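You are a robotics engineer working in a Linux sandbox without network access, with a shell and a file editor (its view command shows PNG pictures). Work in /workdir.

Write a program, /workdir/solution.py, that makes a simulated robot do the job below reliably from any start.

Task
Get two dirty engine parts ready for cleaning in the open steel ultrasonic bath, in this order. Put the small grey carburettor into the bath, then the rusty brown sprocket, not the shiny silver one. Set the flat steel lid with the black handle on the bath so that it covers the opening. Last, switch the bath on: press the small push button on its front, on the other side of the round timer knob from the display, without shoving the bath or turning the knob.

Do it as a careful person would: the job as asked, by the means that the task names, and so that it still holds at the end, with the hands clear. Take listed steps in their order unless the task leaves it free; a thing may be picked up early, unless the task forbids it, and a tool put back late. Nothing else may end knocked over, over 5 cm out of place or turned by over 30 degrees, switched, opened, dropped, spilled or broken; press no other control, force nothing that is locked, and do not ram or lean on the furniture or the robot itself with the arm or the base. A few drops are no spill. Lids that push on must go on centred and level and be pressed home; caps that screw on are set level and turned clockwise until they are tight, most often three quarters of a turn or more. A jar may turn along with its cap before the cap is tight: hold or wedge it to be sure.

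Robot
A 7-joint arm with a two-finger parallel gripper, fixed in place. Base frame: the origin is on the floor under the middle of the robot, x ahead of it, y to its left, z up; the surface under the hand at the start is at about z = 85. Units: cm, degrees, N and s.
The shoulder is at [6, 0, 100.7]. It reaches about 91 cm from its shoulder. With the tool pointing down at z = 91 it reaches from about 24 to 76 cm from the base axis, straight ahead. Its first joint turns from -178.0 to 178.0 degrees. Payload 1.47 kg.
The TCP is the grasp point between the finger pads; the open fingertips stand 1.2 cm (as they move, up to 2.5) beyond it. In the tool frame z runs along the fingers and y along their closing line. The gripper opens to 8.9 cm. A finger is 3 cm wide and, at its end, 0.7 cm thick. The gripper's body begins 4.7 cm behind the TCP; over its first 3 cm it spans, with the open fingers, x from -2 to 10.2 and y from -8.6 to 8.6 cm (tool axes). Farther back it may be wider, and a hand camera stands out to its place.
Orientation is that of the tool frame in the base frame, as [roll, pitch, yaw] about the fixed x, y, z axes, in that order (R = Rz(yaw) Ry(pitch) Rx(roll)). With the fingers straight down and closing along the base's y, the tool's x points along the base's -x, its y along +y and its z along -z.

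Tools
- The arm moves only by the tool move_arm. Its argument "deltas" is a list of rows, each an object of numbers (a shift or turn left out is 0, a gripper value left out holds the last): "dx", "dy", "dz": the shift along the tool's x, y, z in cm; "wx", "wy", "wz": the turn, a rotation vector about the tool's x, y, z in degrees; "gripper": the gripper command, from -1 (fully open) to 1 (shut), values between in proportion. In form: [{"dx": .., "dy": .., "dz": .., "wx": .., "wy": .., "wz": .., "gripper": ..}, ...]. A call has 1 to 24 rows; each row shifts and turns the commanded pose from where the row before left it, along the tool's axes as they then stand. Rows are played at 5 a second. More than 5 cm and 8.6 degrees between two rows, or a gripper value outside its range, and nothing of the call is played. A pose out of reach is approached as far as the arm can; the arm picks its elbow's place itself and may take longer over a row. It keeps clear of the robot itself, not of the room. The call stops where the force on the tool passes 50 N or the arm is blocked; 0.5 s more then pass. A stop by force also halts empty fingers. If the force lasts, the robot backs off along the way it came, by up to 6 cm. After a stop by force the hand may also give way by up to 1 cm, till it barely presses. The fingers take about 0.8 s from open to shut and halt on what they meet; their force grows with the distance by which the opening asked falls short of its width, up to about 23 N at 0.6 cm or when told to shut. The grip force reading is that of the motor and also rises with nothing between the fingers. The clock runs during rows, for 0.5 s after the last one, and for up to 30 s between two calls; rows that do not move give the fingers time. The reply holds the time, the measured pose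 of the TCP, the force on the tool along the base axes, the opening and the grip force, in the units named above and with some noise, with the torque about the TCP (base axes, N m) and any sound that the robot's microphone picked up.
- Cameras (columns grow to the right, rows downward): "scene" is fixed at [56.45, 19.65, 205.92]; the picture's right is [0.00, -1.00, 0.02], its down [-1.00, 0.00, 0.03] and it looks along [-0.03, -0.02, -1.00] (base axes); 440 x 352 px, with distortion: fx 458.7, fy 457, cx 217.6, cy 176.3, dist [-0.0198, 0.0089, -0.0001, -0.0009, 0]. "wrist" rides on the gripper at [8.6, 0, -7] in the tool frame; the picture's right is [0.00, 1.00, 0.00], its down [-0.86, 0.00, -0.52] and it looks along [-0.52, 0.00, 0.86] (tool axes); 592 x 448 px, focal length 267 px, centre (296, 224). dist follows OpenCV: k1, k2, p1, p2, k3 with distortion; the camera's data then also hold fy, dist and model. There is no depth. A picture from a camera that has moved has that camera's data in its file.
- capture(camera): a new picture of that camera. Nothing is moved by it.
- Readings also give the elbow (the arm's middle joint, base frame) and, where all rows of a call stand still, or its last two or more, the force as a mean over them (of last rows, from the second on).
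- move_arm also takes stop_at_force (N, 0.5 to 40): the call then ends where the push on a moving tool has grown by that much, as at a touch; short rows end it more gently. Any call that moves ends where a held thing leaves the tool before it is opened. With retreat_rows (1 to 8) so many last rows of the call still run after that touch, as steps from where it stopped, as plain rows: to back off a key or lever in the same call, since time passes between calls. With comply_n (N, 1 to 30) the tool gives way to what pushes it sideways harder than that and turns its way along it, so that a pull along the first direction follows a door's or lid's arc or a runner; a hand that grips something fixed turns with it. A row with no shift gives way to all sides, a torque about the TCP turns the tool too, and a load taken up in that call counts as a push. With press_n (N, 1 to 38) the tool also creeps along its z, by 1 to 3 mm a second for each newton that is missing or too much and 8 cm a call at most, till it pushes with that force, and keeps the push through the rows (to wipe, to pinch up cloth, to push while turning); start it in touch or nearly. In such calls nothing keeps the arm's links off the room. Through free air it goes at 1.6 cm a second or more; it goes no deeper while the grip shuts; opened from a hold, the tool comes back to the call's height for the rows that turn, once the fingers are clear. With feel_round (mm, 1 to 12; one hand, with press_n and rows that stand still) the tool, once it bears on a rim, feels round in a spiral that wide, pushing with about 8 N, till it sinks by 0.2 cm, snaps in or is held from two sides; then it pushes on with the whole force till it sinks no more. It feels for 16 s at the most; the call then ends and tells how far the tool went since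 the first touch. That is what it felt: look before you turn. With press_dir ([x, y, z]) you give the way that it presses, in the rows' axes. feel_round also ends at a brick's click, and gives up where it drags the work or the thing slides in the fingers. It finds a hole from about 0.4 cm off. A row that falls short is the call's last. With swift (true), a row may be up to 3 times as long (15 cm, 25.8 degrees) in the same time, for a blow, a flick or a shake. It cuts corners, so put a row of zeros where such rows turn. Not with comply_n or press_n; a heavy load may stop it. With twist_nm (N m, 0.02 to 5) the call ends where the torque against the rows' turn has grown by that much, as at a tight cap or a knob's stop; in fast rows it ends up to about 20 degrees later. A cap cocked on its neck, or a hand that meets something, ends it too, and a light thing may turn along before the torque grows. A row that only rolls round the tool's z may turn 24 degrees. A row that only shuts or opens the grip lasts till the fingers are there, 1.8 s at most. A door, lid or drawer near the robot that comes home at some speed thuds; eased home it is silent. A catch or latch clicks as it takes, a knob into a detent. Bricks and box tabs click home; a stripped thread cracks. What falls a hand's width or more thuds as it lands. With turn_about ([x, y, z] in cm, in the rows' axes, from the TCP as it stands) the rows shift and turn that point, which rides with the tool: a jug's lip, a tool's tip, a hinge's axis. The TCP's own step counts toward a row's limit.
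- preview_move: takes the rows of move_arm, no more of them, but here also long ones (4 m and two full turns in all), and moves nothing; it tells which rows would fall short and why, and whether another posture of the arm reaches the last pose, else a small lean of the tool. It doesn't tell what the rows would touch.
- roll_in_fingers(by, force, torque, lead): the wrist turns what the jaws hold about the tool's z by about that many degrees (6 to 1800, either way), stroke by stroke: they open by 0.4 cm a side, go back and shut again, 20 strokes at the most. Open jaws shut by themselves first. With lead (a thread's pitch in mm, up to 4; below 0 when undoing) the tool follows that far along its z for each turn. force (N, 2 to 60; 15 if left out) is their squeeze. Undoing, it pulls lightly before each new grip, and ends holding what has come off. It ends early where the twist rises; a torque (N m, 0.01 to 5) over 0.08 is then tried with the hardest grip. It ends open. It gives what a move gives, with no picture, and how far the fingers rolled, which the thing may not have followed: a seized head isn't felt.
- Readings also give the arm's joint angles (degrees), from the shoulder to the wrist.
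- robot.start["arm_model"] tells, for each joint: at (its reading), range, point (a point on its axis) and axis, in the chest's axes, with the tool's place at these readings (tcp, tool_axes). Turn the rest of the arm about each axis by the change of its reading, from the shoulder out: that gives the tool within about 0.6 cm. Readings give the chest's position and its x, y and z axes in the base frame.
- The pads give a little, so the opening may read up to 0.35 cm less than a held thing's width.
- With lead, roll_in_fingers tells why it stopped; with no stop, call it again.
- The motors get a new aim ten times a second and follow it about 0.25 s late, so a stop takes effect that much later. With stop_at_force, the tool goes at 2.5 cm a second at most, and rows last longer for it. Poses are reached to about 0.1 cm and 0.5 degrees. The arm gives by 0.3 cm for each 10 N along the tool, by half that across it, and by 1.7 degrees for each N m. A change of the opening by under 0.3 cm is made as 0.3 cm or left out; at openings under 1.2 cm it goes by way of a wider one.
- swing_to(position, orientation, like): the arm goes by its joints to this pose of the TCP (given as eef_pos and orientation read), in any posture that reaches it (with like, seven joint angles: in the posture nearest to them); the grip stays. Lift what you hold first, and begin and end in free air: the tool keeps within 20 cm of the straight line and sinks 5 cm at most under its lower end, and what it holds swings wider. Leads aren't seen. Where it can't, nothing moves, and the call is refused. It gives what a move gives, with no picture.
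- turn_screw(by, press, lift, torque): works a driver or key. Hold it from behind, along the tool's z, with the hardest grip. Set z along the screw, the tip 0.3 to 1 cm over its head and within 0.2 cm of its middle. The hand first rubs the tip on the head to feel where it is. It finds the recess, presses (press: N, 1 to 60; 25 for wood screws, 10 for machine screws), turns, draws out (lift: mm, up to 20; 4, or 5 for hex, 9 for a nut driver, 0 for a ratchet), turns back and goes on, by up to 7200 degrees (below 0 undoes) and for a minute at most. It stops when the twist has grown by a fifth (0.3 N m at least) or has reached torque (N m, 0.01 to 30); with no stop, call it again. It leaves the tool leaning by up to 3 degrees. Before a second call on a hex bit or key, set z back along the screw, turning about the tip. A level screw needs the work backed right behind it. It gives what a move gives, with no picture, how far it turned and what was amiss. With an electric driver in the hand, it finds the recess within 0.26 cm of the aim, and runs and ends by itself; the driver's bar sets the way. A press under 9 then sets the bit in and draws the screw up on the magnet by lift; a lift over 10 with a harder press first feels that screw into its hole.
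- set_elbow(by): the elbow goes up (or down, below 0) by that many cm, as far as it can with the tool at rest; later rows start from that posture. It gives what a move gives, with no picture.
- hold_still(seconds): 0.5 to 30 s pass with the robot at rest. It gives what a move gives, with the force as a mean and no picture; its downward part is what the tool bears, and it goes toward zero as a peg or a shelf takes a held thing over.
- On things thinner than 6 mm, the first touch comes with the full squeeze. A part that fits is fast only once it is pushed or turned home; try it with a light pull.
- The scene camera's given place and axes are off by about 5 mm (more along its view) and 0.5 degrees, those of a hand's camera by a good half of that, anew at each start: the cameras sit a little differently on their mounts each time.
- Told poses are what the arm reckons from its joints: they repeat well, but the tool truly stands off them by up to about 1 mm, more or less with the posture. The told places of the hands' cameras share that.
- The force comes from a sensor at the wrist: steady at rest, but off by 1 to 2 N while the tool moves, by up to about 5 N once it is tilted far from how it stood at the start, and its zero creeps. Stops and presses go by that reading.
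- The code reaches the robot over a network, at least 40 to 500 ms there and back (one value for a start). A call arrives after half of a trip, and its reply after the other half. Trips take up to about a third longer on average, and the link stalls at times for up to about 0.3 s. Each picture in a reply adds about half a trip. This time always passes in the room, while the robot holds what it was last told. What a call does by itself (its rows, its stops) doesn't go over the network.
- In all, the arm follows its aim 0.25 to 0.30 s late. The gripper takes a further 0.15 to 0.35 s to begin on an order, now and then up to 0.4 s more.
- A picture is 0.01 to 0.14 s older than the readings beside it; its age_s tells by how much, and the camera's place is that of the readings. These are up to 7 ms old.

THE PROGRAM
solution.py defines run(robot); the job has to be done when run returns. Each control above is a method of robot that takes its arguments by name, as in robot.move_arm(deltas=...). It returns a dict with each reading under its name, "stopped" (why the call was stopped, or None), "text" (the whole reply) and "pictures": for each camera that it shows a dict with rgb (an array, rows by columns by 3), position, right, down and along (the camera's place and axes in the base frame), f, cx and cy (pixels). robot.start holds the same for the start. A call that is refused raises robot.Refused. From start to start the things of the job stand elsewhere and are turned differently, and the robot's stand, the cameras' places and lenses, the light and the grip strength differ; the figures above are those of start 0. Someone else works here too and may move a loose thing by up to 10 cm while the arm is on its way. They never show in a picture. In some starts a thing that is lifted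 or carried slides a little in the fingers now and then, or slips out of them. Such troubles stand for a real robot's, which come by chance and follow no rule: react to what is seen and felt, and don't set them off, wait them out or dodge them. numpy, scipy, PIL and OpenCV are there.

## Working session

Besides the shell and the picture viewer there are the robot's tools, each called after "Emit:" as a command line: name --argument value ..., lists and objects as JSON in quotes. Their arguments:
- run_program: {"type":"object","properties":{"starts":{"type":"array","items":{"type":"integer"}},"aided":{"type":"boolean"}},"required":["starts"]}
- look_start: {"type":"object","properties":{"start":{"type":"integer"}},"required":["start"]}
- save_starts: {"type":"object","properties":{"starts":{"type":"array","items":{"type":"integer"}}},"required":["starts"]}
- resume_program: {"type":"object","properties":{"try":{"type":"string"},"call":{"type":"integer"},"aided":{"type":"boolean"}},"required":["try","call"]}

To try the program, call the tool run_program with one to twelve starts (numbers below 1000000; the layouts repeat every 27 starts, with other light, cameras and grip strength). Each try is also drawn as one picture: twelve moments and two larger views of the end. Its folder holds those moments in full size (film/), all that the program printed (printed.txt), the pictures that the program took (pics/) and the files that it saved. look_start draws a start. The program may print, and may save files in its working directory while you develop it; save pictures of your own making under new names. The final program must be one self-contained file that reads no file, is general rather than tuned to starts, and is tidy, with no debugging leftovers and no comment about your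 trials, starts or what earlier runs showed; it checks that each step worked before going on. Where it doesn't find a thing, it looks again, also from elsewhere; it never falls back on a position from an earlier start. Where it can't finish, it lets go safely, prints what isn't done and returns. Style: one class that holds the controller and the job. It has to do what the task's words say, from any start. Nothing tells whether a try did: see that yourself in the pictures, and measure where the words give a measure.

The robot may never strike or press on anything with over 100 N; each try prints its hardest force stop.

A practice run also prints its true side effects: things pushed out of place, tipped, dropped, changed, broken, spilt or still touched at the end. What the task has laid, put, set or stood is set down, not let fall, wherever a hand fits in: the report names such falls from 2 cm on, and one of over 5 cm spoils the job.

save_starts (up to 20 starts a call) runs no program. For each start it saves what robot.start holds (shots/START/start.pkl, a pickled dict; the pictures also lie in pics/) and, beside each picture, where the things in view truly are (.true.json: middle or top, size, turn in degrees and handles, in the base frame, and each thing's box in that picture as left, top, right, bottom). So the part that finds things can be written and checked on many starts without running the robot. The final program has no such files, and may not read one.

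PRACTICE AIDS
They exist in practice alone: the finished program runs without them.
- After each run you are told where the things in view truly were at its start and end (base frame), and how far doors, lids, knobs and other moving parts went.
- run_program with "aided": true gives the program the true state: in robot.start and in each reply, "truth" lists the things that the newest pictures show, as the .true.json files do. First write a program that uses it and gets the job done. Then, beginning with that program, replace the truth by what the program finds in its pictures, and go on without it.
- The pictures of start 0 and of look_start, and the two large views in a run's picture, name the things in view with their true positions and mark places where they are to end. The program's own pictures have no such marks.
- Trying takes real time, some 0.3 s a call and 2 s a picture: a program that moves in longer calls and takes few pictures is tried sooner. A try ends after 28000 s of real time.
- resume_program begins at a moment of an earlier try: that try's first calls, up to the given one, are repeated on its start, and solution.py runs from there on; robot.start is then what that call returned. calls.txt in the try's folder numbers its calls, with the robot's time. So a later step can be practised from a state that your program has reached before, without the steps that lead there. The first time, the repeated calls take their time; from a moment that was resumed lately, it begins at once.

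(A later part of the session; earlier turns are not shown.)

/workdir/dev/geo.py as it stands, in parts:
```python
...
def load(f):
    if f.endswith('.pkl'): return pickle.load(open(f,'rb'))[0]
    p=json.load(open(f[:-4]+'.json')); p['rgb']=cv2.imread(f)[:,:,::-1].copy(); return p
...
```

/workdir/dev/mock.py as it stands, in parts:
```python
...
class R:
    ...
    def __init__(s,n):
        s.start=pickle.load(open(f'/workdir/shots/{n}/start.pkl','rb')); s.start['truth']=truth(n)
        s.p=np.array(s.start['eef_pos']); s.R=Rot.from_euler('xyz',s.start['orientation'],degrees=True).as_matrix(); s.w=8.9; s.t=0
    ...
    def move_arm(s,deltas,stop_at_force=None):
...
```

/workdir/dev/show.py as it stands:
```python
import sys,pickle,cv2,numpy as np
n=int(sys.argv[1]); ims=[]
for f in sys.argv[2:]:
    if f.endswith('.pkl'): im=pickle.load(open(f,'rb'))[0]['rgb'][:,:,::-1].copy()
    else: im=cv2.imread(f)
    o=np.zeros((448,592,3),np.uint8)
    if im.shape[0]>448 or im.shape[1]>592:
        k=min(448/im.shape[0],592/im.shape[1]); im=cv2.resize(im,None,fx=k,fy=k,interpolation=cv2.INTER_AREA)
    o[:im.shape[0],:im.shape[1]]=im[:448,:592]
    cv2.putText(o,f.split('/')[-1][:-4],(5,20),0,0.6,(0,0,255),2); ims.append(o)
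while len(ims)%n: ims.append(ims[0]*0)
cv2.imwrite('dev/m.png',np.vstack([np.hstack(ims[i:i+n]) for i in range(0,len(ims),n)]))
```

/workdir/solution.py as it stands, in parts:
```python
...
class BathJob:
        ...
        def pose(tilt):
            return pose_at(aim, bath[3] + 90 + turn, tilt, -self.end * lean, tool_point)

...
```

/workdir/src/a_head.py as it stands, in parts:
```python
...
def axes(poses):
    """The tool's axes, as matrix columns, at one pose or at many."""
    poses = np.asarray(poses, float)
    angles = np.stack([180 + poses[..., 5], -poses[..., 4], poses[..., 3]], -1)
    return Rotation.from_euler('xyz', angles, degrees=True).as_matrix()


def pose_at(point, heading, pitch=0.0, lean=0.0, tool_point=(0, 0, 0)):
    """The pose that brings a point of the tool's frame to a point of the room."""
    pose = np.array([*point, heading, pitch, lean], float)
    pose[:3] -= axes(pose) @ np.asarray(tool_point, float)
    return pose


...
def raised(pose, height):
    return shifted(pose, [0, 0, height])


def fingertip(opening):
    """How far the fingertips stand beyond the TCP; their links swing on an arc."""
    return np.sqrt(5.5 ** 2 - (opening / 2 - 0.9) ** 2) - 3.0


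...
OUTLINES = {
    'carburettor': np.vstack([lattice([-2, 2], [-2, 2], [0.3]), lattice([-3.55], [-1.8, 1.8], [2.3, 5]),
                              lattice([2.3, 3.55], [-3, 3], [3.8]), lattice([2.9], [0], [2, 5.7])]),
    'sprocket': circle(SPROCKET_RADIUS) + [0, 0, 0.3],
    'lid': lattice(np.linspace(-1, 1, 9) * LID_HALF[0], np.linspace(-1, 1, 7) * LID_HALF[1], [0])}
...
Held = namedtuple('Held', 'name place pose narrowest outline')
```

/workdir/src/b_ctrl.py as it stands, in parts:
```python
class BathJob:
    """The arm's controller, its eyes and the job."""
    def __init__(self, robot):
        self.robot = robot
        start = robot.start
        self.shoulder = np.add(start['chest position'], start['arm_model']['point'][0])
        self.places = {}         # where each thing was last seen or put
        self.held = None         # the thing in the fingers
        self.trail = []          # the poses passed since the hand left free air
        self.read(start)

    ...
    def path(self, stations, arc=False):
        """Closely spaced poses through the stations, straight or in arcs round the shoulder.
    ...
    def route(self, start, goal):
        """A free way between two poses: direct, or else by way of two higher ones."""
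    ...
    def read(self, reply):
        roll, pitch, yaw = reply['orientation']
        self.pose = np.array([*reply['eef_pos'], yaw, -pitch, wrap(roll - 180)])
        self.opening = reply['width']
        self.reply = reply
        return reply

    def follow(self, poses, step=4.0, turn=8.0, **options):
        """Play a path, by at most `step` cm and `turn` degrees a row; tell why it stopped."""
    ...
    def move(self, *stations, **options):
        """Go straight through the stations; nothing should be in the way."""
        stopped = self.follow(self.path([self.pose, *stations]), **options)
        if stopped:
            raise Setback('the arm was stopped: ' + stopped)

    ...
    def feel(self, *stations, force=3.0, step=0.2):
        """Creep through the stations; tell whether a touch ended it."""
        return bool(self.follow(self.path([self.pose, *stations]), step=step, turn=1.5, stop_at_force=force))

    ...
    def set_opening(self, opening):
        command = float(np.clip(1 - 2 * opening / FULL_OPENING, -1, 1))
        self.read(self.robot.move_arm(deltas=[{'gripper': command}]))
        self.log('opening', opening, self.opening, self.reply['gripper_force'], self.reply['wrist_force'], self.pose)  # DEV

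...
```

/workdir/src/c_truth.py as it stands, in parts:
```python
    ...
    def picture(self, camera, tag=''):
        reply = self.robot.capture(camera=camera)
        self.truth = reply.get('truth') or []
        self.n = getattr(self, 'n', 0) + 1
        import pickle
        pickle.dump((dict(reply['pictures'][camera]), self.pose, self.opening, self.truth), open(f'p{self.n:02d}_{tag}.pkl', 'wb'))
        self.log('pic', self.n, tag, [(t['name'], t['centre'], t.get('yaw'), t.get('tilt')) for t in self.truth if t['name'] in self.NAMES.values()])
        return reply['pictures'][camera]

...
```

View /workdir/dev/m.png

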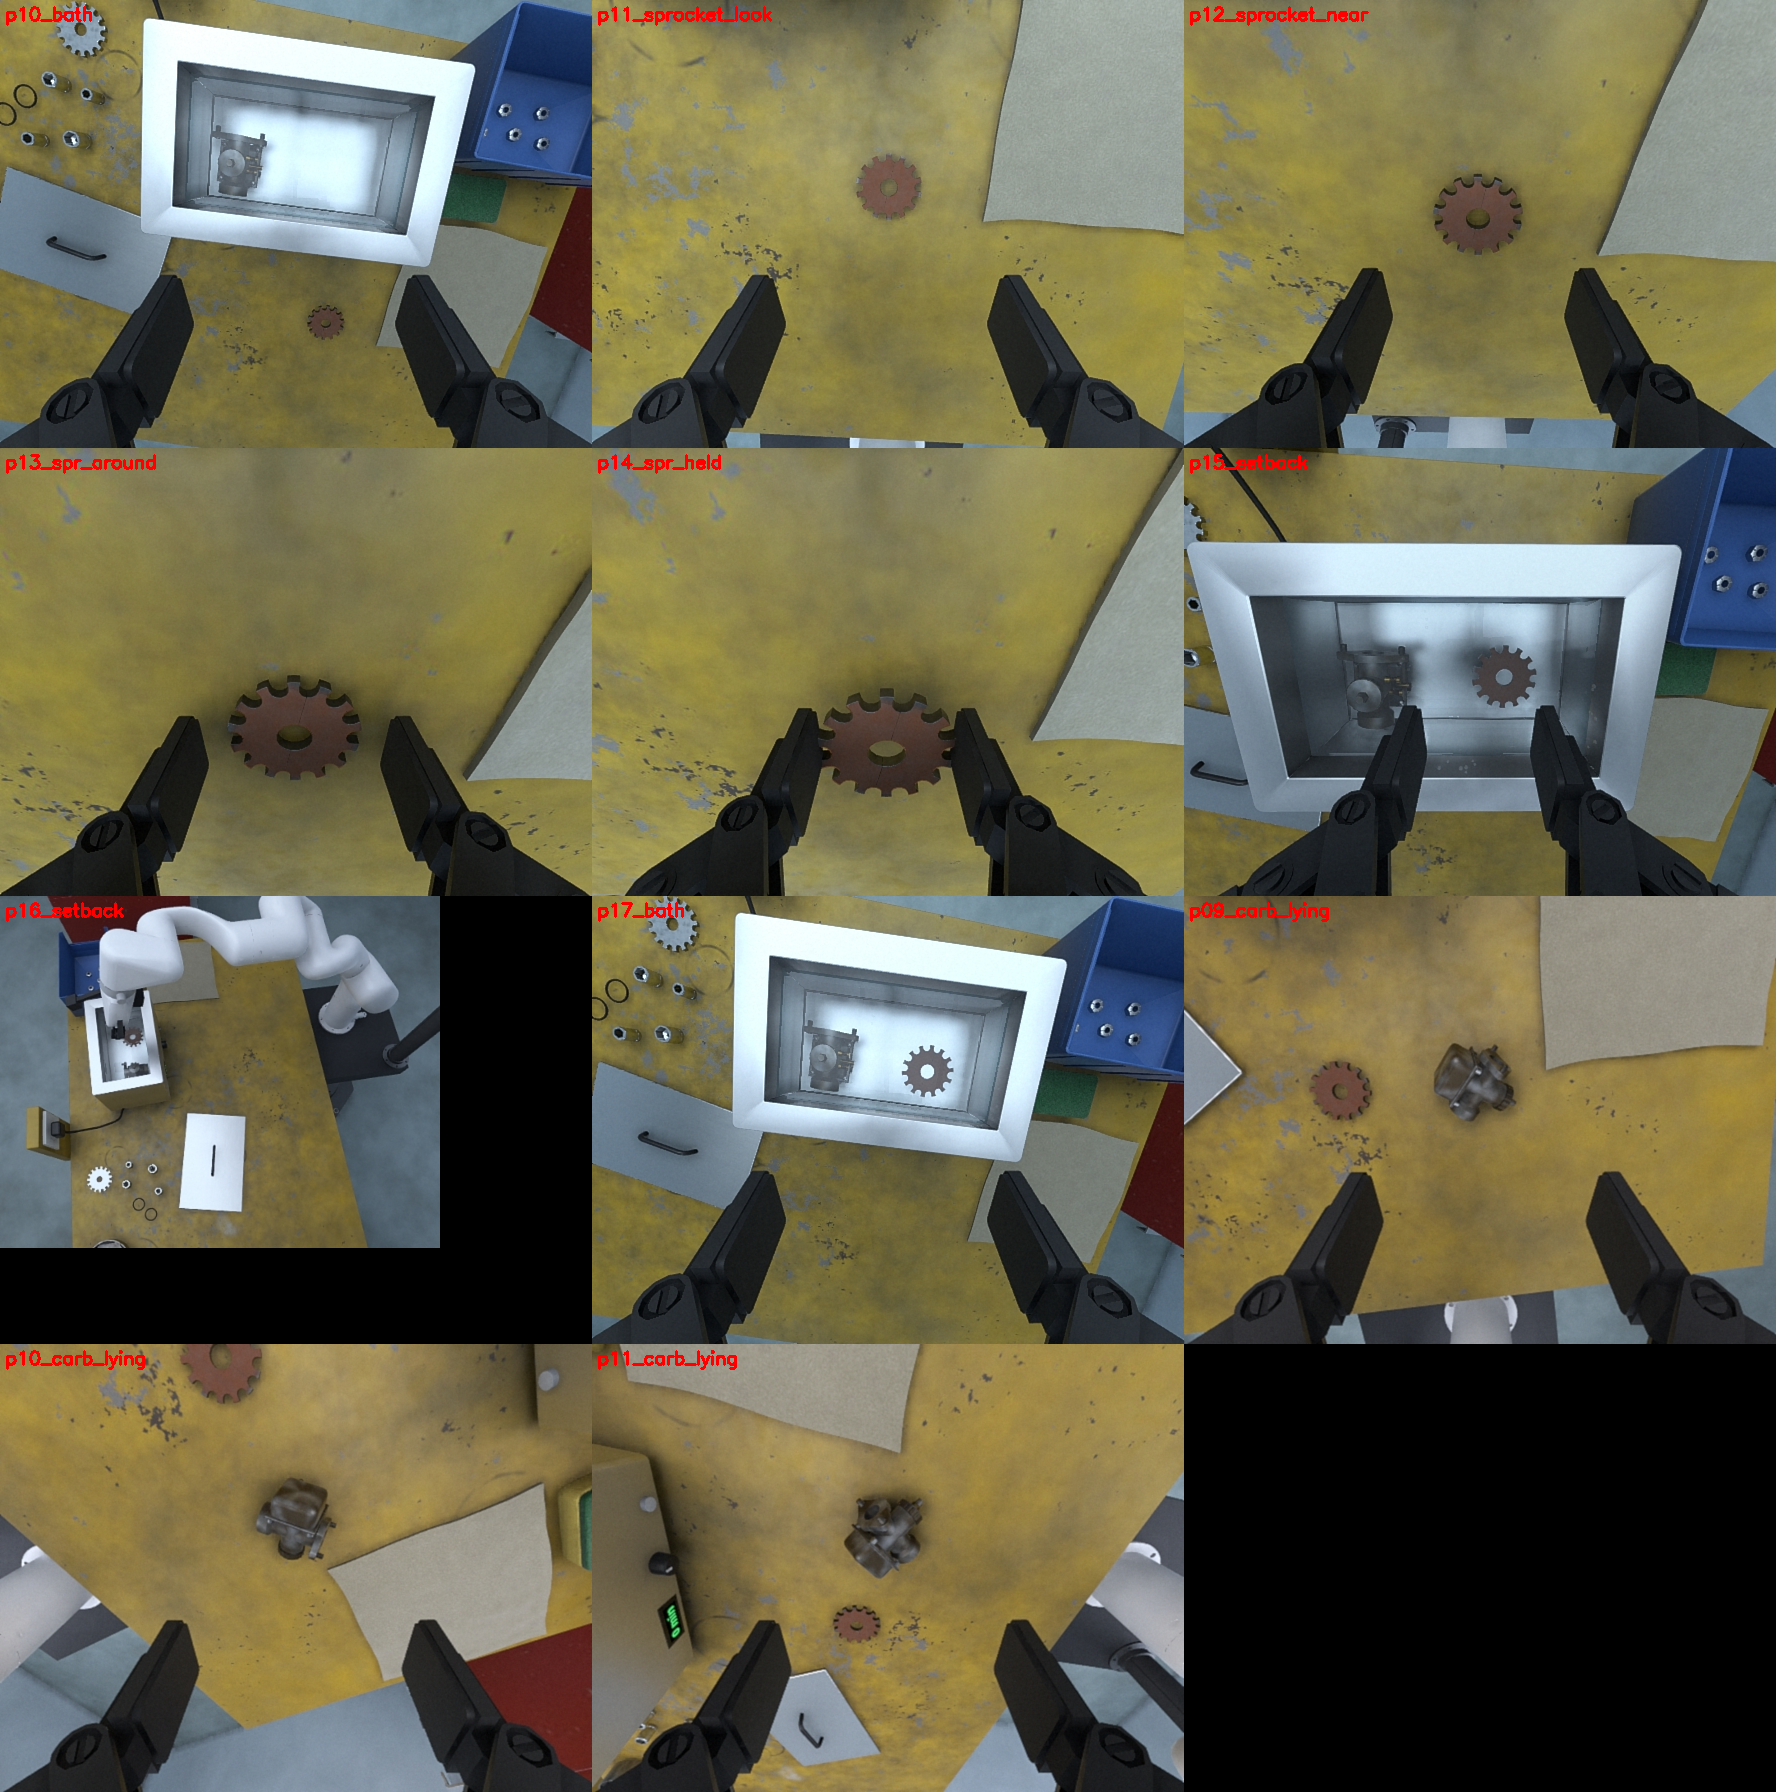

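```bash
cd /workdir && tail -12 runs/014_start10/calls.txt; grep -n "spr_held" -B3 -A3 runs/014_start10/log.txt | cut -c1-220; cat src/a_head.py src/b_ctrl.py src/c_truth.py > solution.py; cat >> solution.py <<'EOF'

def run(robot):
    j = BathJob.__new__(BathJob)
    j.robot = robot; j.shoulder = np.array([6, 0, 100.7]); j.places = {'bath': np.array([74.8, 11.6, 85, -87])}; j.held = None; j.trail = []
    j.read(robot.move_arm(deltas=[{}]))
    p0 = j.pose
    j.held = Held('sprocket', None, p0, 5.4, OUTLINES['sprocket'] + [-.8, 0, 1.7])
    way = j.route(p0, np.array([75.18, 9.42, 109.86, 3., 16., 0.]))
    for part in np.array_split(np.arange(1, len(way)), 8):
        try:
            j.follow(np.vstack([j.pose, way[part]]), step=1.5, turn=3)
        except Setback as e:
            print(e, j.pose); break
        c = robot.capture(camera='wrist')
        t = [t for t in c['truth'] if t['name'] == 'worn drive sprocket']
        print(j.reply['time_s'], j.pose.round(1), j.opening, j.reply['wrist_force'], [(((x['centre'] - j.pose[:3]) @ axes(j.pose)).round(1), x['tilt']) for x in t])
EOF
```

```text
38 58.4 s move_arm
39 60.2 s move_arm
40 61.5 s move_arm
41 63.3 s move_arm
42 63.3 s capture
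43 67.3 s move_arm
44 67.4 s capture
45 68.7 s move_arm
46 68.7 s capture
47 70.2 s move_arm
48 72.0 s move_arm
49 72.1 s capture
43-follow [49.9   2.25 87.11  2.7  -0.1   0.2 ] -> [49.92  2.23 87.11  2.7  -0.1   0.2 ] [0.0, 0.1, 0.0] 7.76 [24.9, 2.2, -22.2, 131.5, 1.5, 46.5, -1.0] None 60.2
44-opening 4.9 5.96 27.4 [-0.5, -0.8, 1.7] [49.98  2.24 87.17  3.1  -0.    0.1 ]
45-follow [49.98  2.24 91.17  3.1   0.    0.1 ] -> [49.96  2.23 91.12  3.1  -0.    0.2 ] [0.0, 0.1, -0.7] 5.96 [24.8, -1.9, -21.8, 128.6, -0.6, 53.1, 0.3] None 63.3
46:pic 14 spr_held [('carburettor', [73.1, 18.2, 95.3], 0.0, 0), ('ultrasonic bath', [74.8, 11.6, 94.0], -87.0, 0), ('worn drive sprocket', [49.2, 2.2, 89.2], -10.0, 0), ('bath lid', [55.6, 43.5, 86.6], -102.0, 0)]
47-choice [92.05 -2.2   5.85  1.6  16.    0.  ]
48-follow [ 75.18   9.42 109.86   3.    16.     0.  ] -> [ 74.47   9.32 109.95   3.    15.9   -0.2 ] [0.3, -0.1, 0.5] 4.87 [16.5, 36.9, -16.1, 49.3, 9.0, 79.0, 1.3] stopped in row 16: the held thing left the tool; the co
49-SETBACK the sprocket slipped out of the fingers
```

Emit:
resume_program --try "014_start10" --call 42 --aided true

```text
start 10: the program ran to its end; ended at 76 s after 12 calls; force stops 0; side effects: none; picture: runs/015_start10/film.png
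truly, at the start (base frame, cm): carburettor middle [45.8, 16.8, 89.3], turned 32.0 degrees; ultrasonic bath middle [74.8, 11.6, 94.0], turned -87.0 degrees; worn drive sprocket middle [49.2, 2.2, 85.3], turned -10.0 degrees; bath lid middle [55.6, 43.5, 86.6], turned -102.0 degrees
truly, at the end (base frame, cm): ultrasonic bath middle [74.8, 11.6, 94.0], turned -87.0 degrees; worn drive sprocket middle [66.0, 7.5, 103.2], turned -19.0 degrees; bath lid middle [55.6, 43.5, 86.6], turned -102.0 degrees; ultrasonic bath timer knob middle [65.3, 7.8, 88.2], turned to 0.0 degrees (shut 0.0, open 270.0); sponge middle [73.9, -14.0, 86.6]; ultrasonic bath cord middle [86.0, 29.8, 89.5]; ultrasonic bath plug middle [93.8, 32.0, 99.0], turned -90.0 degrees; microfibre cloth middle [57.8, -19.0, 85.3], its own corners [[46.4, -7.2, 85.3], [45.9, -29.6, 85.3], [68.5, -30.3, 85.5], [69.0, -7.9, 85.4]], 100% lying open; parts bin middle [85.5, -18.5, 91.2], turned 0.0 degrees; nut middle [87.0, -16.5, 85.8], turned -67.0 degrees; nut middle [84.0, -19.0, 85.8], turned -44.0 degrees; 10 mm socket middle [78.5, 41.5, 86.3], turned 80.0 degrees; 17 mm socket middle [72.2, 43.5, 86.3], turned -161.0 degrees; nut middle [83.5, -23.5, 85.8], turned 2.0 degrees; nut middle [87.5, -22.0, 85.8], turned -21.0 degrees
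truly, parts that move: ultrasonic bath timer knob turns from 0 (shut) to 270 (open) degrees: 0 at the start, 0 to 0 on the way, 0 at the end; ultrasonic bath power button slides from 0 (shut) to 2 (open) mm: -0 at the start, -0 to -0 on the way, -0 at the end
66.2 [51.8  3.1 94.9  3.   3.1  0. ] 5.96 [0.1, 0.0, -0.9] [(array([-0.7,  0. ,  1.9]), 3)]
68.3 [54.4  4.4 99.8  3.1  7.5  0.1] 5.96 [0.2, 0.1, -1.0] [(array([-0.7, -0. ,  1.9]), 8)]
70.4 [ 56.9   5.8 104.8   3.   11.8   0. ] 5.96 [0.2, 0.5, -0.7] [(array([-0.7, -0. ,  1.8]), 12)]
72.3 [ 5.870e+01  6.900e+00  1.086e+02  2.900e+00  1.470e+01 -1.000e-01] 5.96 [0.1, 0.0, -1.0] [(array([-0.7, -0. ,  1.9]), 15)]
74.2 [ 62.2   7.6 109.8   2.9  16.4   0. ] 5.96 [0.0, 0.2, -0.8] [(array([-0.7, -0. ,  1.8]), 16)]
the sprocket slipped out of the fingers [ 66.53   8.23 109.96   2.9   16.     0.2 ]
```

```bash
cd /workdir && cat > dev/inhand.py <<'EOF'
import glob,pickle,sys,numpy as np
from scipy.spatial.transform import Rotation
def axes(p): return Rotation.from_euler('xyz',[180+p[5],-p[4],p[3]],degrees=True).as_matrix()
N={'carb':'carburettor','spr':'worn drive sprocket','lid':'bath lid'}
for d in sorted(sum([glob.glob(a) for a in sys.argv[1:]],[])):
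    out=[]
    for f in sorted(glob.glob(d+'/p*.pkl')):
        tag=f.split('/')[-1][4:-4]
        k=tag.split('_')
        if k[0] in N and k[-1] in('held','over','down'):
            pic,pose,op,tr=pickle.load(open(f,'rb'))
            for t in tr:
                if t['name']==N[k[0]]: out.append(f"{tag[0]}{k[1][0]}{np.round((t['centre']-pose[:3])@axes(pose),1).tolist()}".replace(' ',''))
    print(d.split('_')[-1],' '.join(out))
EOF
python3 dev/inhand.py 'runs/011*' 'runs/014*'
```

```text
start1 
start2 ch[-0.8,-0.1,3.9] co[-0.8,-0.1,4.0] cd[-0.9,-0.1,3.9] sh[-0.9,-0.1,1.8] so[-0.8,-0.1,1.7] sd[-0.8,-0.1,1.7] lh[0.1,0.3,2.6] lo[0.1,0.4,2.6]
start3 ch[-0.7,-0.0,3.9] co[-0.7,0.1,4.0] cd[-0.7,0.0,4.0] sh[-0.8,-0.0,1.8] so[-0.9,-0.0,1.9] sd[-0.8,0.1,1.9] lh[0.1,0.4,2.6] lo[0.1,0.4,2.5]
start4 ch[-0.8,0.0,3.9] co[-0.7,-0.0,4.0] cd[-0.7,0.1,4.0] sh[-0.7,0.0,1.8] so[-0.9,0.0,1.9] sd[-0.8,0.1,1.8] lh[-0.0,0.3,2.5] lo[-0.0,0.3,2.4]
start5 ch[-0.9,-0.1,3.9]
start6 
start10 ch[-0.8,0.0,4.0] co[-0.9,0.0,4.2] cd[-0.8,0.0,4.2] sh[-0.8,-0.0,1.9]
start12 ch[-0.7,0.0,3.9] co[-0.8,0.0,4.0] cd[-0.7,0.1,3.9] sh[-0.8,0.0,1.9] so[-0.7,0.1,1.9] lh[-0.0,-0.3,2.7] lo[-0.1,-0.3,2.7]
start13 ch[-0.9,0.0,4.1] co[-0.7,-0.0,4.1] cd[-0.8,-0.0,4.0] sh[-0.7,0.0,1.8] so[-0.8,-0.1,1.9] sd[-0.7,0.0,1.7] lh[-0.0,-0.3,2.5] lo[-0.1,-0.3,2.6]
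start15 ch[-0.9,0.0,3.8] co[-0.8,-0.1,3.8] cd[-0.8,-0.2,3.8] sh[-0.8,-0.0,1.9] so[-0.8,-0.1,1.9] sd[-0.8,-0.1,1.9] lh[0.1,-0.6,2.5] lo[0.4,-0.5,2.9]
start16 ch[-1.0,-0.0,3.8] co[-1.1,0.0,3.9] cd[-1.2,0.1,4.1] sh[-0.8,0.0,1.9] so[-0.8,0.1,1.9] sd[-0.9,-0.0,1.9] lh[0.0,0.6,2.4] lo[0.1,0.5,3.0]
start17 ch[-0.6,0.0,3.9] co[-0.6,0.1,3.8] cd[-0.6,0.1,3.8] sh[-0.9,-0.1,1.8] so[-0.8,0.1,1.8] sd[-0.7,0.1,1.7] lh[0.0,0.3,2.5] lo[-0.0,0.3,2.5]
start6 ch[-0.9,0.1,3.9] co[-0.9,0.1,3.8] cd[-0.9,0.0,3.8] sh[-0.8,0.1,1.8] so[-0.8,-0.0,1.8] sd[-0.8,-0.0,1.8] lh[0.1,0.4,2.5] lo[0.1,0.4,2.5]
start7 ch[-0.8,-0.0,4.0]
start8 ch[-0.7,0.1,3.9] co[-0.8,-0.1,4.0] cd[-0.9,-0.1,4.0] sh[-0.8,-0.1,1.9] so[-0.7,-0.1,1.8] sd[-0.8,-0.1,1.8] lh[-0.0,0.2,2.6] lh[-0.1,0.1,2.6] lo[-0.2,0.2,2.9]
start9 ch[-0.8,-0.0,3.9] ch[-0.8,0.0,3.9] co[-1.0,0.0,4.3] cd[-1.0,0.1,4.2] sh[-0.8,0.1,2.0] so[-0.8,0.0,2.0] sd[-0.8,0.0,1.9] lh[-0.1,0.4,2.5] lo[0.1,0.4,3.1]
```

```bash
cd /workdir; cat src/a_head.py src/b_ctrl.py src/c_truth.py > solution.py; cat >> solution.py <<'EOF'

def run(robot):
    j = BathJob.__new__(BathJob)
    j.robot = robot; j.shoulder = np.array([6, 0, 100.7]); j.places = {}; j.held = None; j.trail = []
    j.read(robot.move_arm(deltas=[{}]))
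    j.set_opening(7)
    g = pose_at([54.7, 18.8, 87.0], 13, 0, 0, [0, 0, fingertip(4.4)])
    j.move(raised(g, 4), step=1)
    print(j.feel(g, force=4, step=.3), j.pose - g)
    j.set_opening(2.5)
    print(j.opening)
    for i in range(8):
        j.move(raised(j.pose, 2), step=1.5)
        c = robot.capture(camera='wrist')
        t = [t for t in c['truth'] if t['name'] == 'carburettor']
        print(j.reply['time_s'], j.pose.round(1), j.opening, j.reply['wrist_force'], [(((x['centre'] - j.pose[:3]) @ axes(j.pose)).round(1), x['tilt']) for x in t])
EOF
```

```text
(no output)
```

Emit:
resume_program --try "011_start1" --call 31 --aided true

```text
start 1: the program crashed; ended at 74 s after 8 calls; force stops 0; side effects: none; picture: runs/016_start1/film.png
truly, at the start (base frame, cm): carburettor middle [48.4, 17.3, 89.3], turned -165.0 degrees; ultrasonic bath middle [77.2, 11.0, 94.0], turned -90.0 degrees; worn drive sprocket middle [39.7, 2.9, 85.3], turned 13.0 degrees; bath lid middle [49.4, 53.1, 86.6], turned 124.0 degrees
truly, at the end (base frame, cm): carburettor middle [57.0, 21.1, 89.3], turned -140.0 degrees; ultrasonic bath middle [77.2, 11.0, 94.0], turned -90.0 degrees; worn drive sprocket middle [39.7, 2.9, 85.3], turned 13.0 degrees; bath lid middle [49.4, 53.1, 86.6], turned 124.0 degrees; ultrasonic bath timer knob middle [67.6, 7.6, 88.2], turned to 0.0 degrees (shut 0.0, open 270.0); 17 mm socket middle [72.2, 43.5, 86.3], turned -161.0 degrees; 10 mm socket middle [78.5, 41.5, 86.3], turned 80.0 degrees; ultrasonic bath cord middle [87.6, 29.8, 88.9]; 12 mm socket middle [71.2, 49.5, 86.3], turned 114.0 degrees; 14 mm socket middle [79.5, 46.5, 86.3], turned 148.0 degrees; sponge middle [73.9, -14.0, 86.6]; microfibre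 cloth middle [57.8, -19.0, 85.3], its own corners [[46.4, -7.2, 85.3], [45.9, -29.6, 85.3], [68.5, -30.3, 85.5], [69.0, -7.9, 85.4]], 100% lying open; hardened old O-ring middle [77.0, 52.0, 85.2], turned -90.0 degrees; ultrasonic bath plug middle [93.8, 32.0, 99.0], turned -90.0 degrees; new drive sprocket middle [87.0, 44.0, 85.3], turned -90.0 degrees; hardened old O-ring middle [74.0, 55.0, 85.2], turned -90.0 degrees
truly, parts that move: ultrasonic bath timer knob turns from 0 (shut) to 270 (open) degrees: 0 at the start, 0 to 0 on the way, 0 at the end
False [-0.01        0.         -0.10415569 -0.2        -0.2        -0.2       ]
4.89
70.4 [54.7 18.8 91.3 12.9 -0.2 -0.2] 4.89 [-0.1, 0.0, -2.7] [(array([-0.1,  0.2,  0.1]), 2)]
Traceback (most recent call last):
  File "solution.py", line 393, in run
    j.move(raised(j.pose, 2), step=1.5)
    ~~~~~~^^^^^^^^^^^^^^^^^^^^^^^^^^^^^
  File "solution.py", line 300, in move
    raise Setback('the arm was stopped: ' + stopped)
<run_path>.Setback: the arm was stopped: stopped in row 6: the held thing left the tool; the commanded pose is now the measured one
```

```bash
cd /workdir; R=runs/014_start; python3 dev/show.py 3 ${R}6/p02* ${R}12/p02* ${R}15/p02* ${R}16/*lid_look* ${R}16/*lid_near* ${R}16/*lid_around* ${R}16/*lid_over* $(ls ${R}16/*_bath.pkl | tail -1) $(ls ${R}13/*_bath.pkl | tail -1) ${R}16/*panel.pkl ${R}16/*panel_after* ${R}6/*panel_after*
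```

```text
(no output)
```

View /workdir/dev/m.png

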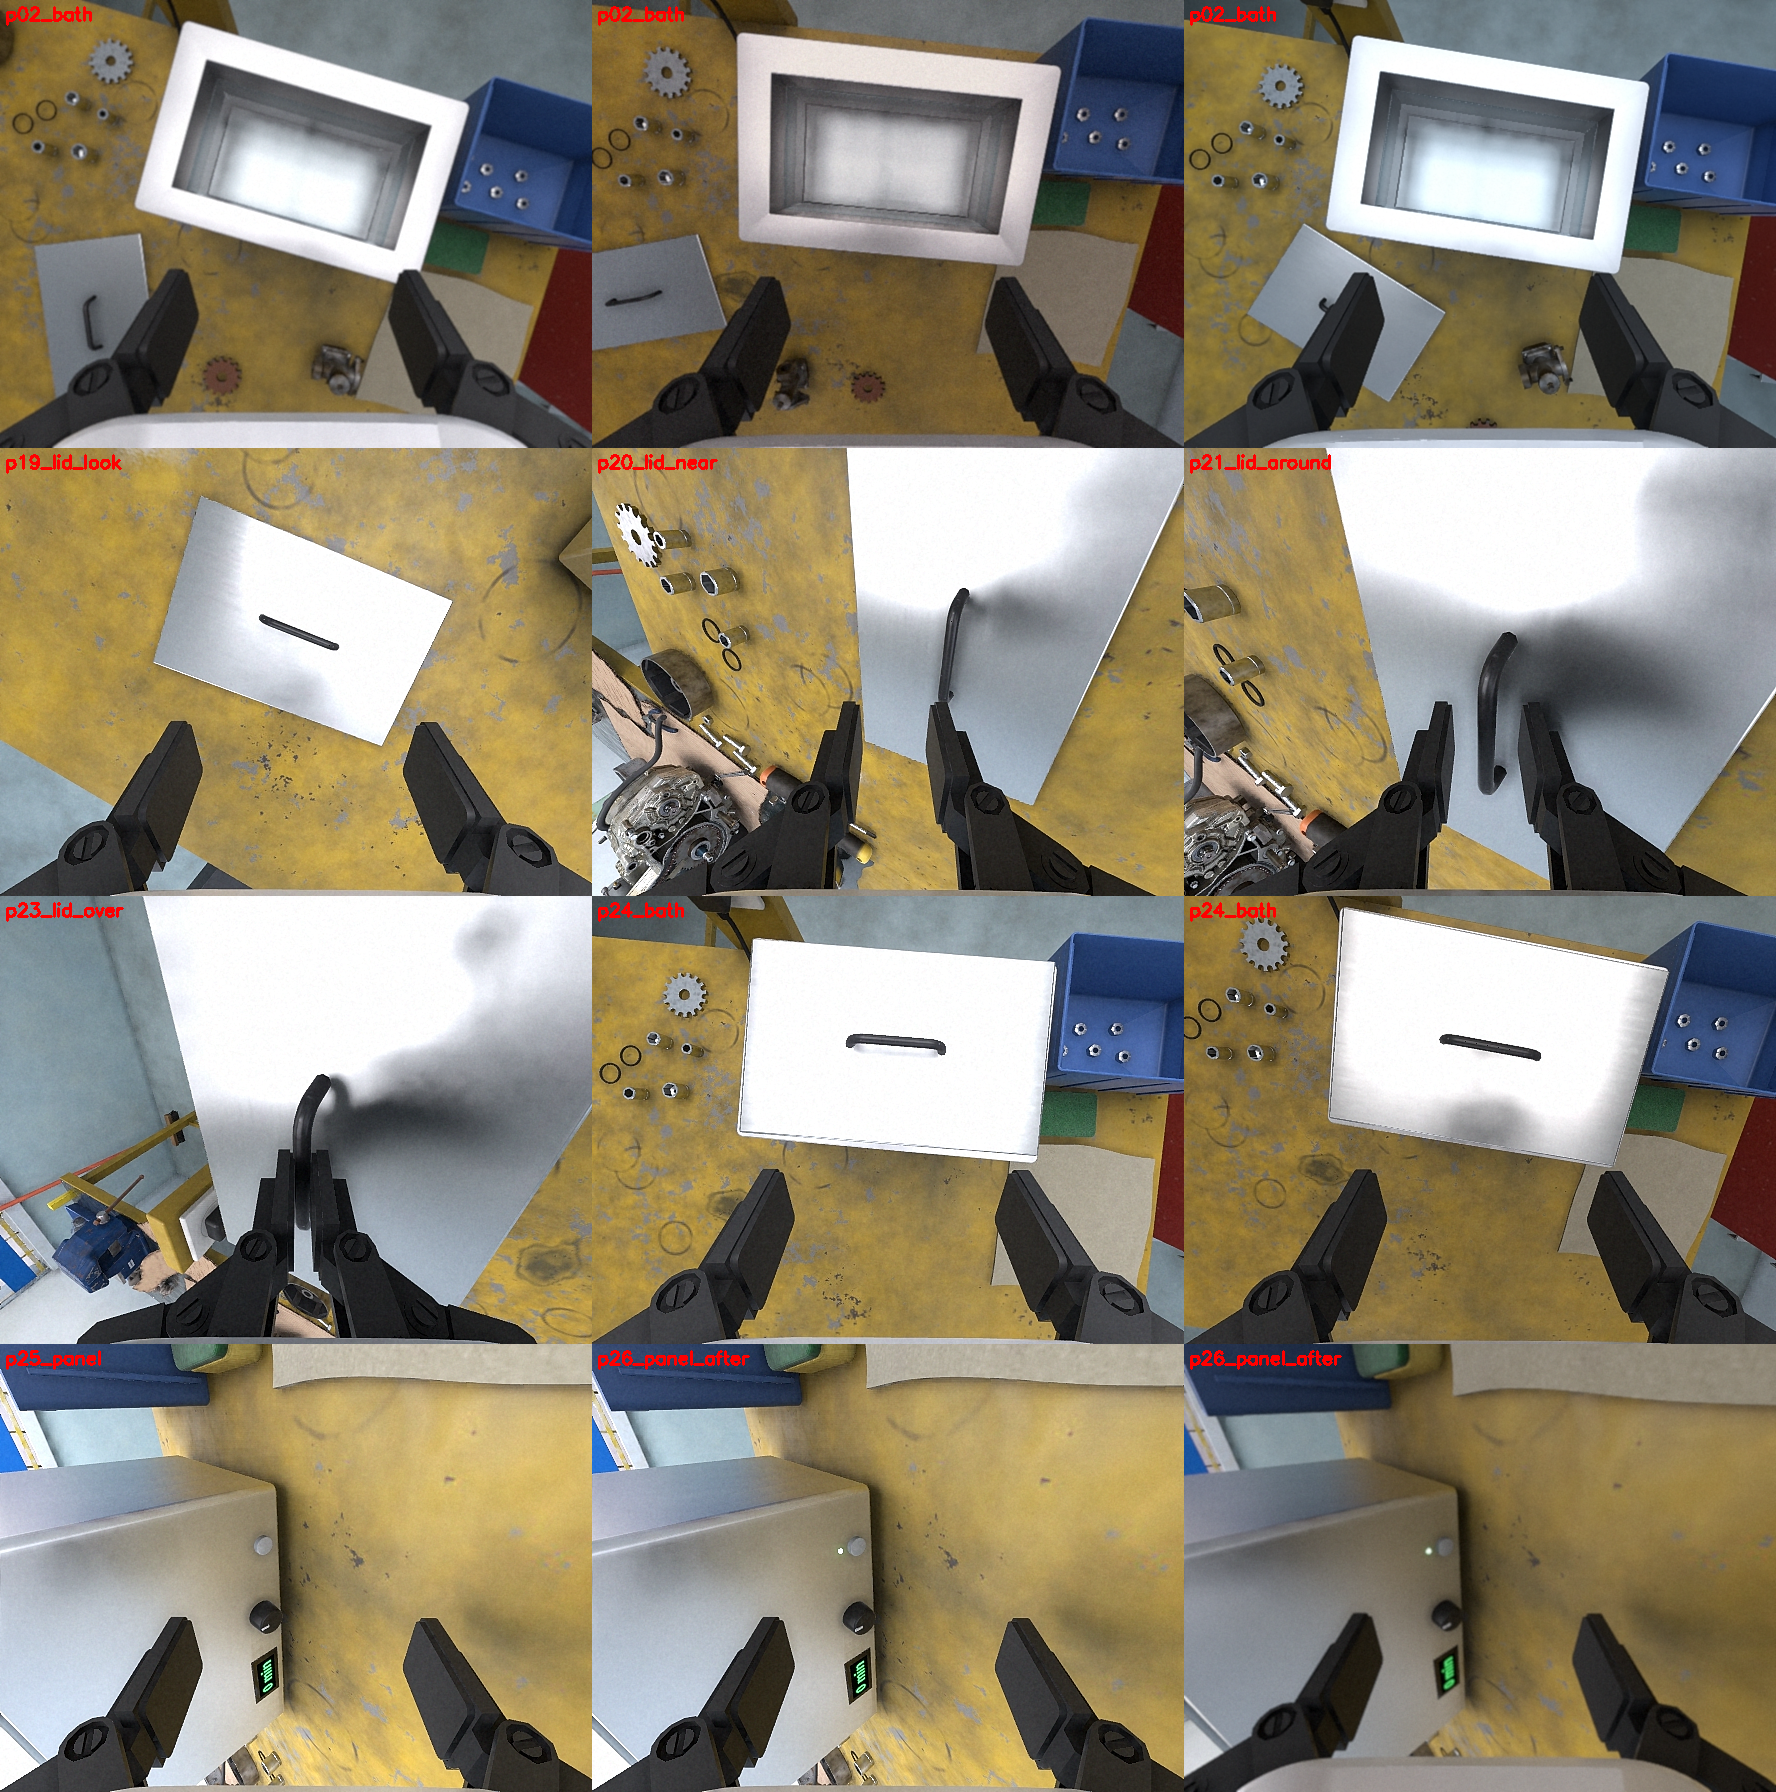

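```bash
cd /workdir
cat > dev/data.py <<'EOF'
import glob,pickle,numpy as np,cv2,json
NAMES = {'bath': 'ultrasonic bath', 'lid': 'bath lid', 'sprocket': 'worn drive sprocket', 'carburettor': 'carburettor'}
def items(pattern, runs=('010','011','014')):
    for r in runs:
        for f in sorted(glob.glob(f'/workdir/runs/{r}_*/p??_{pattern}.pkl')):
            pic,pose,op,tr=pickle.load(open(f,'rb'))
            T={k:t for k,v in NAMES.items() for t in tr if t['name']==v}
            yield f.split('/')[-2].replace('start','')+'/'+f.split('/')[-1][:-4],pic,pose,op,T
def shots(cam='scene',rng=range(40)):
    for n in rng:
        s=pickle.load(open(f'/workdir/shots/{n}/start.pkl','rb'))
        T={}
        for c in ('scene','wrist'):
            for t in json.load(open(f'/workdir/shots/{n}/pics/000_{c}.true.json'))['things']:
                for k,v in NAMES.items():
                    if t['name']==v: T[k]=t
        yield n,s,s['pictures'][cam],T
def montage(ims,n,out='/workdir/dev/m.png'):
    h=max(i.shape[0] for i in ims); w=max(i.shape[1] for i in ims)
    o=np.zeros((h*-(-len(ims)//n),w*n,3),np.uint8)
    for k,i in enumerate(ims):
        if i.ndim==2: i=np.dstack([i]*3)
        o[k//n*h:k//n*h+i.shape[0],k%n*w:k%n*w+i.shape[1]]=i
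    cv2.imwrite(out,o[:,:,::-1])
EOF
python3 - <<'EOF'
import sys; sys.path.insert(0,'dev')
from data import *
ims=[]
for n,s,p,T in shots(rng=[2,5,9,13,17,20,23,28,31,33,36,39]):
    im=p['rgb'].copy(); cv2.putText(im,str(n),(5,20),0,.7,(255,0,0),2); ims.append(im)
    print(n,im.shape,p['position'],p['f'],p.get('dist'), s['pictures']['wrist']['f'], s['pictures']['wrist']['rgb'].shape, s['pictures']['wrist'].get('dist'))
montage(ims,4)
EOF
```

```text
2 (352, 440, 3) [ 64.54  -5.75 201.3 ] 331.1 [-0.0198  0.0089 -0.0001 -0.0009  0.    ] 266.8 (448, 592, 3) None
5 (352, 440, 3) [ 56.92  -6.05 196.98] 308.6 [-0.0198  0.0089 -0.0001 -0.0009  0.    ] 266.8 (448, 592, 3) None
9 (352, 440, 3) [ 44.13  34.92 202.28] 271.4 [-0.0198  0.0089 -0.0001 -0.0009  0.    ] 266.8 (448, 592, 3) None
13 (352, 440, 3) [ 72.32  42.56 199.77] 417.8 [-0.0198  0.0089 -0.0001 -0.0009  0.    ] 266.8 (448, 592, 3) None
17 (352, 440, 3) [ 51.24  51.41 200.41] 379.8 [-0.0198  0.0089 -0.0001 -0.0009  0.    ] 266.8 (448, 592, 3) None
20 (352, 440, 3) [ 27.15  63.59 196.2 ] 422.0 [-0.0198  0.0089 -0.0001 -0.0009  0.    ] 266.8 (448, 592, 3) None
23 (352, 440, 3) [ 61.49  25.42 195.86] 388.1 [-0.0198  0.0089 -0.0001 -0.0009  0.    ] 266.8 (448, 592, 3) None
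28 (352, 440, 3) [ 48.53  67.54 198.33] 332.9 [-0.0198  0.0089 -0.0001 -0.0009  0.    ] 266.8 (448, 592, 3) None
31 (352, 440, 3) [ 60.82  28.39 204.2 ] 413.4 [-0.0198  0.0089 -0.0001 -0.0009  0.    ] 266.8 (448, 592, 3) None
33 (352, 440, 3) [  2.    83.48 190.55] 434.9 [-0.0198  0.0089 -0.0001 -0.0009  0.    ] 266.8 (448, 592, 3) None
36 (352, 440, 3) [ 53.85  36.83 204.11] 372.4 [-0.0198  0.0089 -0.0001 -0.0009  0.    ] 266.8 (448, 592, 3) None
39 (352, 440, 3) [ 58.3   14.1  199.81] 303.9 [-0.0198  0.0089 -0.0001 -0.0009  0.    ] 266.8 (448, 592, 3) None
```

View /workdir/dev/m.png

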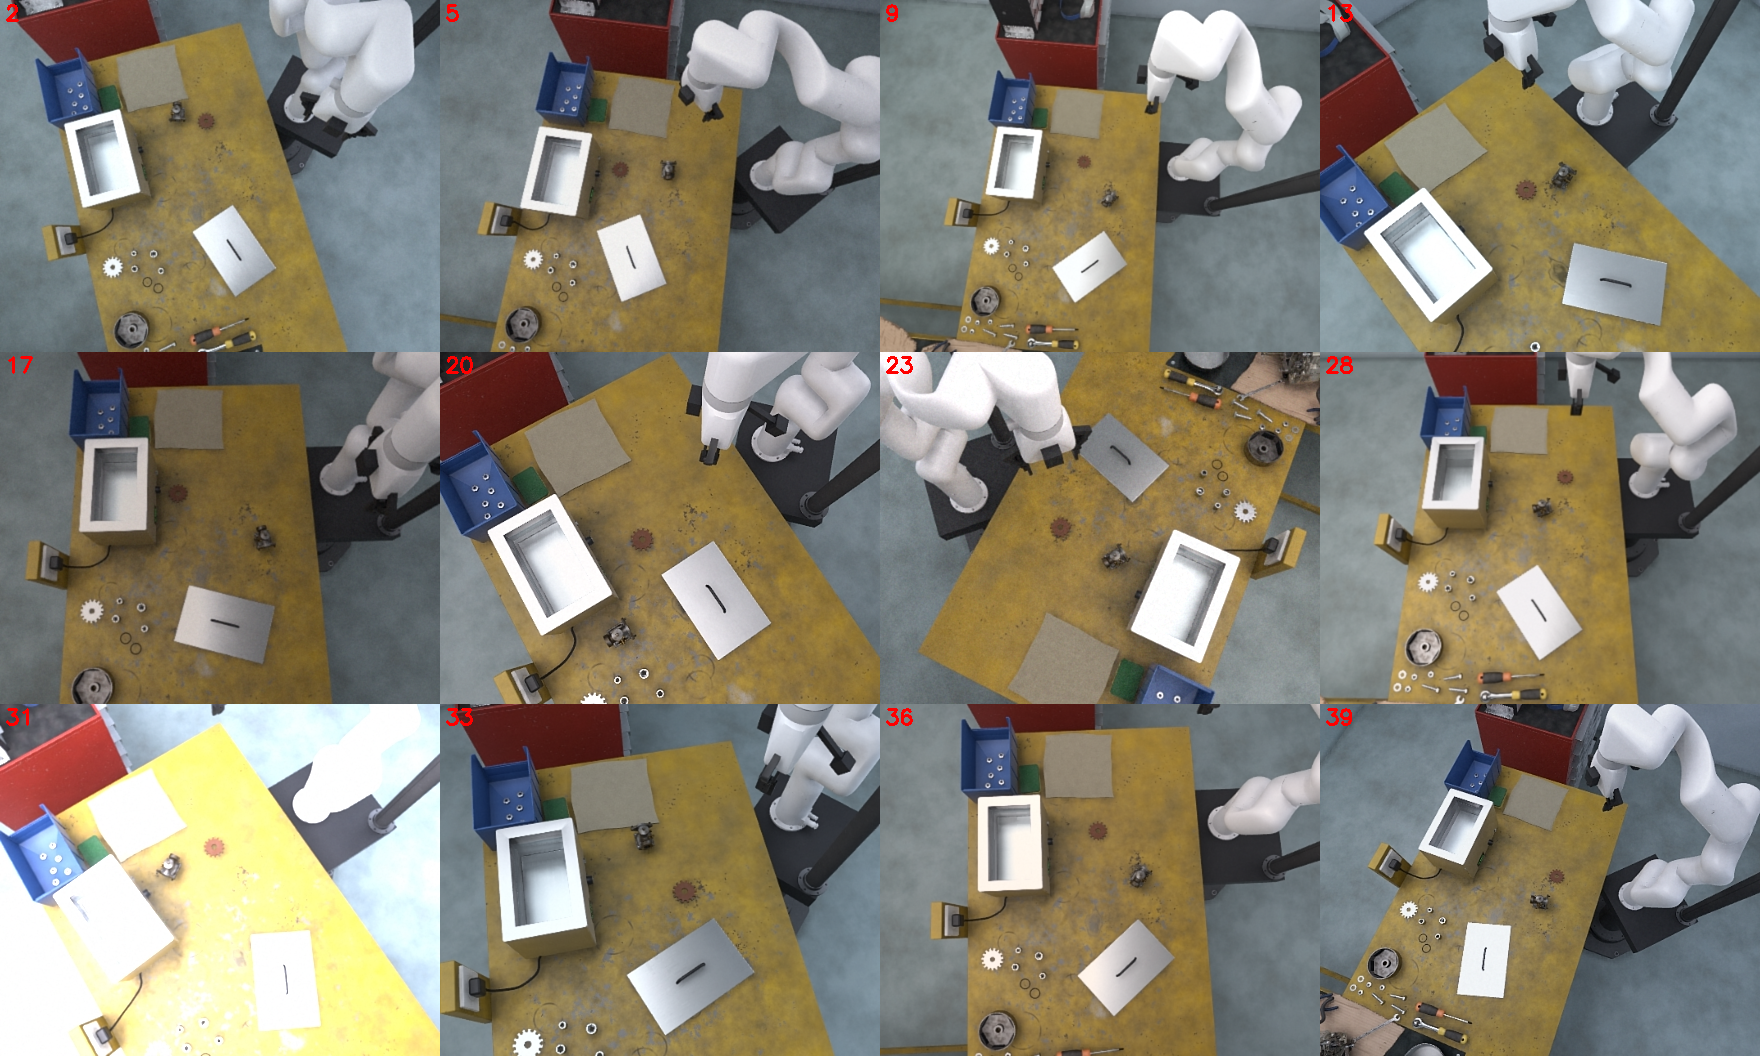

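Emit:
save_starts --starts '[40,41,42,43,44,45,46,47,48,49,50,51,52,53,54,55,56,57,58,59]'

```text
shots/40: start.pkl, pics/000_scene.true.json, pics/000_wrist.true.json
shots/41: start.pkl, pics/000_scene.true.json, pics/000_wrist.true.json
shots/42: start.pkl, pics/000_scene.true.json, pics/000_wrist.true.json
shots/43: start.pkl, pics/000_scene.true.json, pics/000_wrist.true.json
shots/44: start.pkl, pics/000_scene.true.json, pics/000_wrist.true.json
shots/45: start.pkl, pics/000_scene.true.json, pics/000_wrist.true.json
shots/46: start.pkl, pics/000_scene.true.json, pics/000_wrist.true.json
shots/47: start.pkl, pics/000_scene.true.json, pics/000_wrist.true.json
shots/48: start.pkl, pics/000_scene.true.json, pics/000_wrist.true.json
shots/49: start.pkl, pics/000_scene.true.json, pics/000_wrist.true.json
shots/50: start.pkl, pics/000_scene.true.json, pics/000_wrist.true.json
shots/51: start.pkl, pics/000_scene.true.json, pics/000_wrist.true.json
shots/52: start.pkl, pics/000_scene.true.json, pics/000_wrist.true.json
shots/53: start.pkl, pics/000_scene.true.json, pics/000_wrist.true.json
shots/54: start.pkl, pics/000_scene.true.json, pics/000_wrist.true.json
shots/55: start.pkl, pics/000_scene.true.json, pics/000_wrist.true.json
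shots/56: start.pkl, pics/000_scene.true.json, pics/000_wrist.true.json
shots/57: start.pkl, pics/000_scene.true.json, pics/000_wrist.true.json
shots/58: start.pkl, pics/000_scene.true.json, pics/000_wrist.true.json
shots/59: start.pkl, pics/000_scene.true.json, pics/000_wrist.true.json
```

Emit:
save_starts --starts '[60,61,62,63,64,65,66,67,68,69,70,71,72,73,74,75,76,77,78,79]'

```text
shots/60: start.pkl, pics/000_scene.true.json, pics/000_wrist.true.json
shots/61: start.pkl, pics/000_scene.true.json, pics/000_wrist.true.json
shots/62: start.pkl, pics/000_scene.true.json, pics/000_wrist.true.json
shots/63: start.pkl, pics/000_scene.true.json, pics/000_wrist.true.json
shots/64: start.pkl, pics/000_scene.true.json, pics/000_wrist.true.json
shots/65: start.pkl, pics/000_scene.true.json, pics/000_wrist.true.json
shots/66: start.pkl, pics/000_scene.true.json, pics/000_wrist.true.json
shots/67: start.pkl, pics/000_scene.true.json, pics/000_wrist.true.json
shots/68: start.pkl, pics/000_scene.true.json, pics/000_wrist.true.json
shots/69: start.pkl, pics/000_scene.true.json, pics/000_wrist.true.json
shots/70: start.pkl, pics/000_scene.true.json, pics/000_wrist.true.json
shots/71: start.pkl, pics/000_scene.true.json, pics/000_wrist.true.json
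shots/72: start.pkl, pics/000_scene.true.json, pics/000_wrist.true.json
shots/73: start.pkl, pics/000_scene.true.json, pics/000_wrist.true.json
shots/74: start.pkl, pics/000_scene.true.json, pics/000_wrist.true.json
shots/75: start.pkl, pics/000_scene.true.json, pics/000_wrist.true.json
shots/76: start.pkl, pics/000_scene.true.json, pics/000_wrist.true.json
shots/77: start.pkl, pics/000_scene.true.json, pics/000_wrist.true.json
shots/78: start.pkl, pics/000_scene.true.json, pics/000_wrist.true.json
shots/79: start.pkl, pics/000_scene.true.json, pics/000_wrist.true.json
```

Emit:
save_starts --starts '[80,81,82,83,84,85,86,87,88,89,90,91,92,93,94,95,96,97,98,99]'

```text
shots/80: start.pkl, pics/000_scene.true.json, pics/000_wrist.true.json
shots/81: start.pkl, pics/000_scene.true.json, pics/000_wrist.true.json
shots/82: start.pkl, pics/000_scene.true.json, pics/000_wrist.true.json
shots/83: start.pkl, pics/000_scene.true.json, pics/000_wrist.true.json
shots/84: start.pkl, pics/000_scene.true.json, pics/000_wrist.true.json
shots/85: start.pkl, pics/000_scene.true.json, pics/000_wrist.true.json
shots/86: start.pkl, pics/000_scene.true.json, pics/000_wrist.true.json
shots/87: start.pkl, pics/000_scene.true.json, pics/000_wrist.true.json
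shots/88: start.pkl, pics/000_scene.true.json, pics/000_wrist.true.json
shots/89: start.pkl, pics/000_scene.true.json, pics/000_wrist.true.json
shots/90: start.pkl, pics/000_scene.true.json, pics/000_wrist.true.json
shots/91: start.pkl, pics/000_scene.true.json, pics/000_wrist.true.json
shots/92: start.pkl, pics/000_scene.true.json, pics/000_wrist.true.json
shots/93: start.pkl, pics/000_scene.true.json, pics/000_wrist.true.json
shots/94: start.pkl, pics/000_scene.true.json, pics/000_wrist.true.json
shots/95: start.pkl, pics/000_scene.true.json, pics/000_wrist.true.json
shots/96: start.pkl, pics/000_scene.true.json, pics/000_wrist.true.json
shots/97: start.pkl, pics/000_scene.true.json, pics/000_wrist.true.json
shots/98: start.pkl, pics/000_scene.true.json, pics/000_wrist.true.json
shots/99: start.pkl, pics/000_scene.true.json, pics/000_wrist.true.json
```

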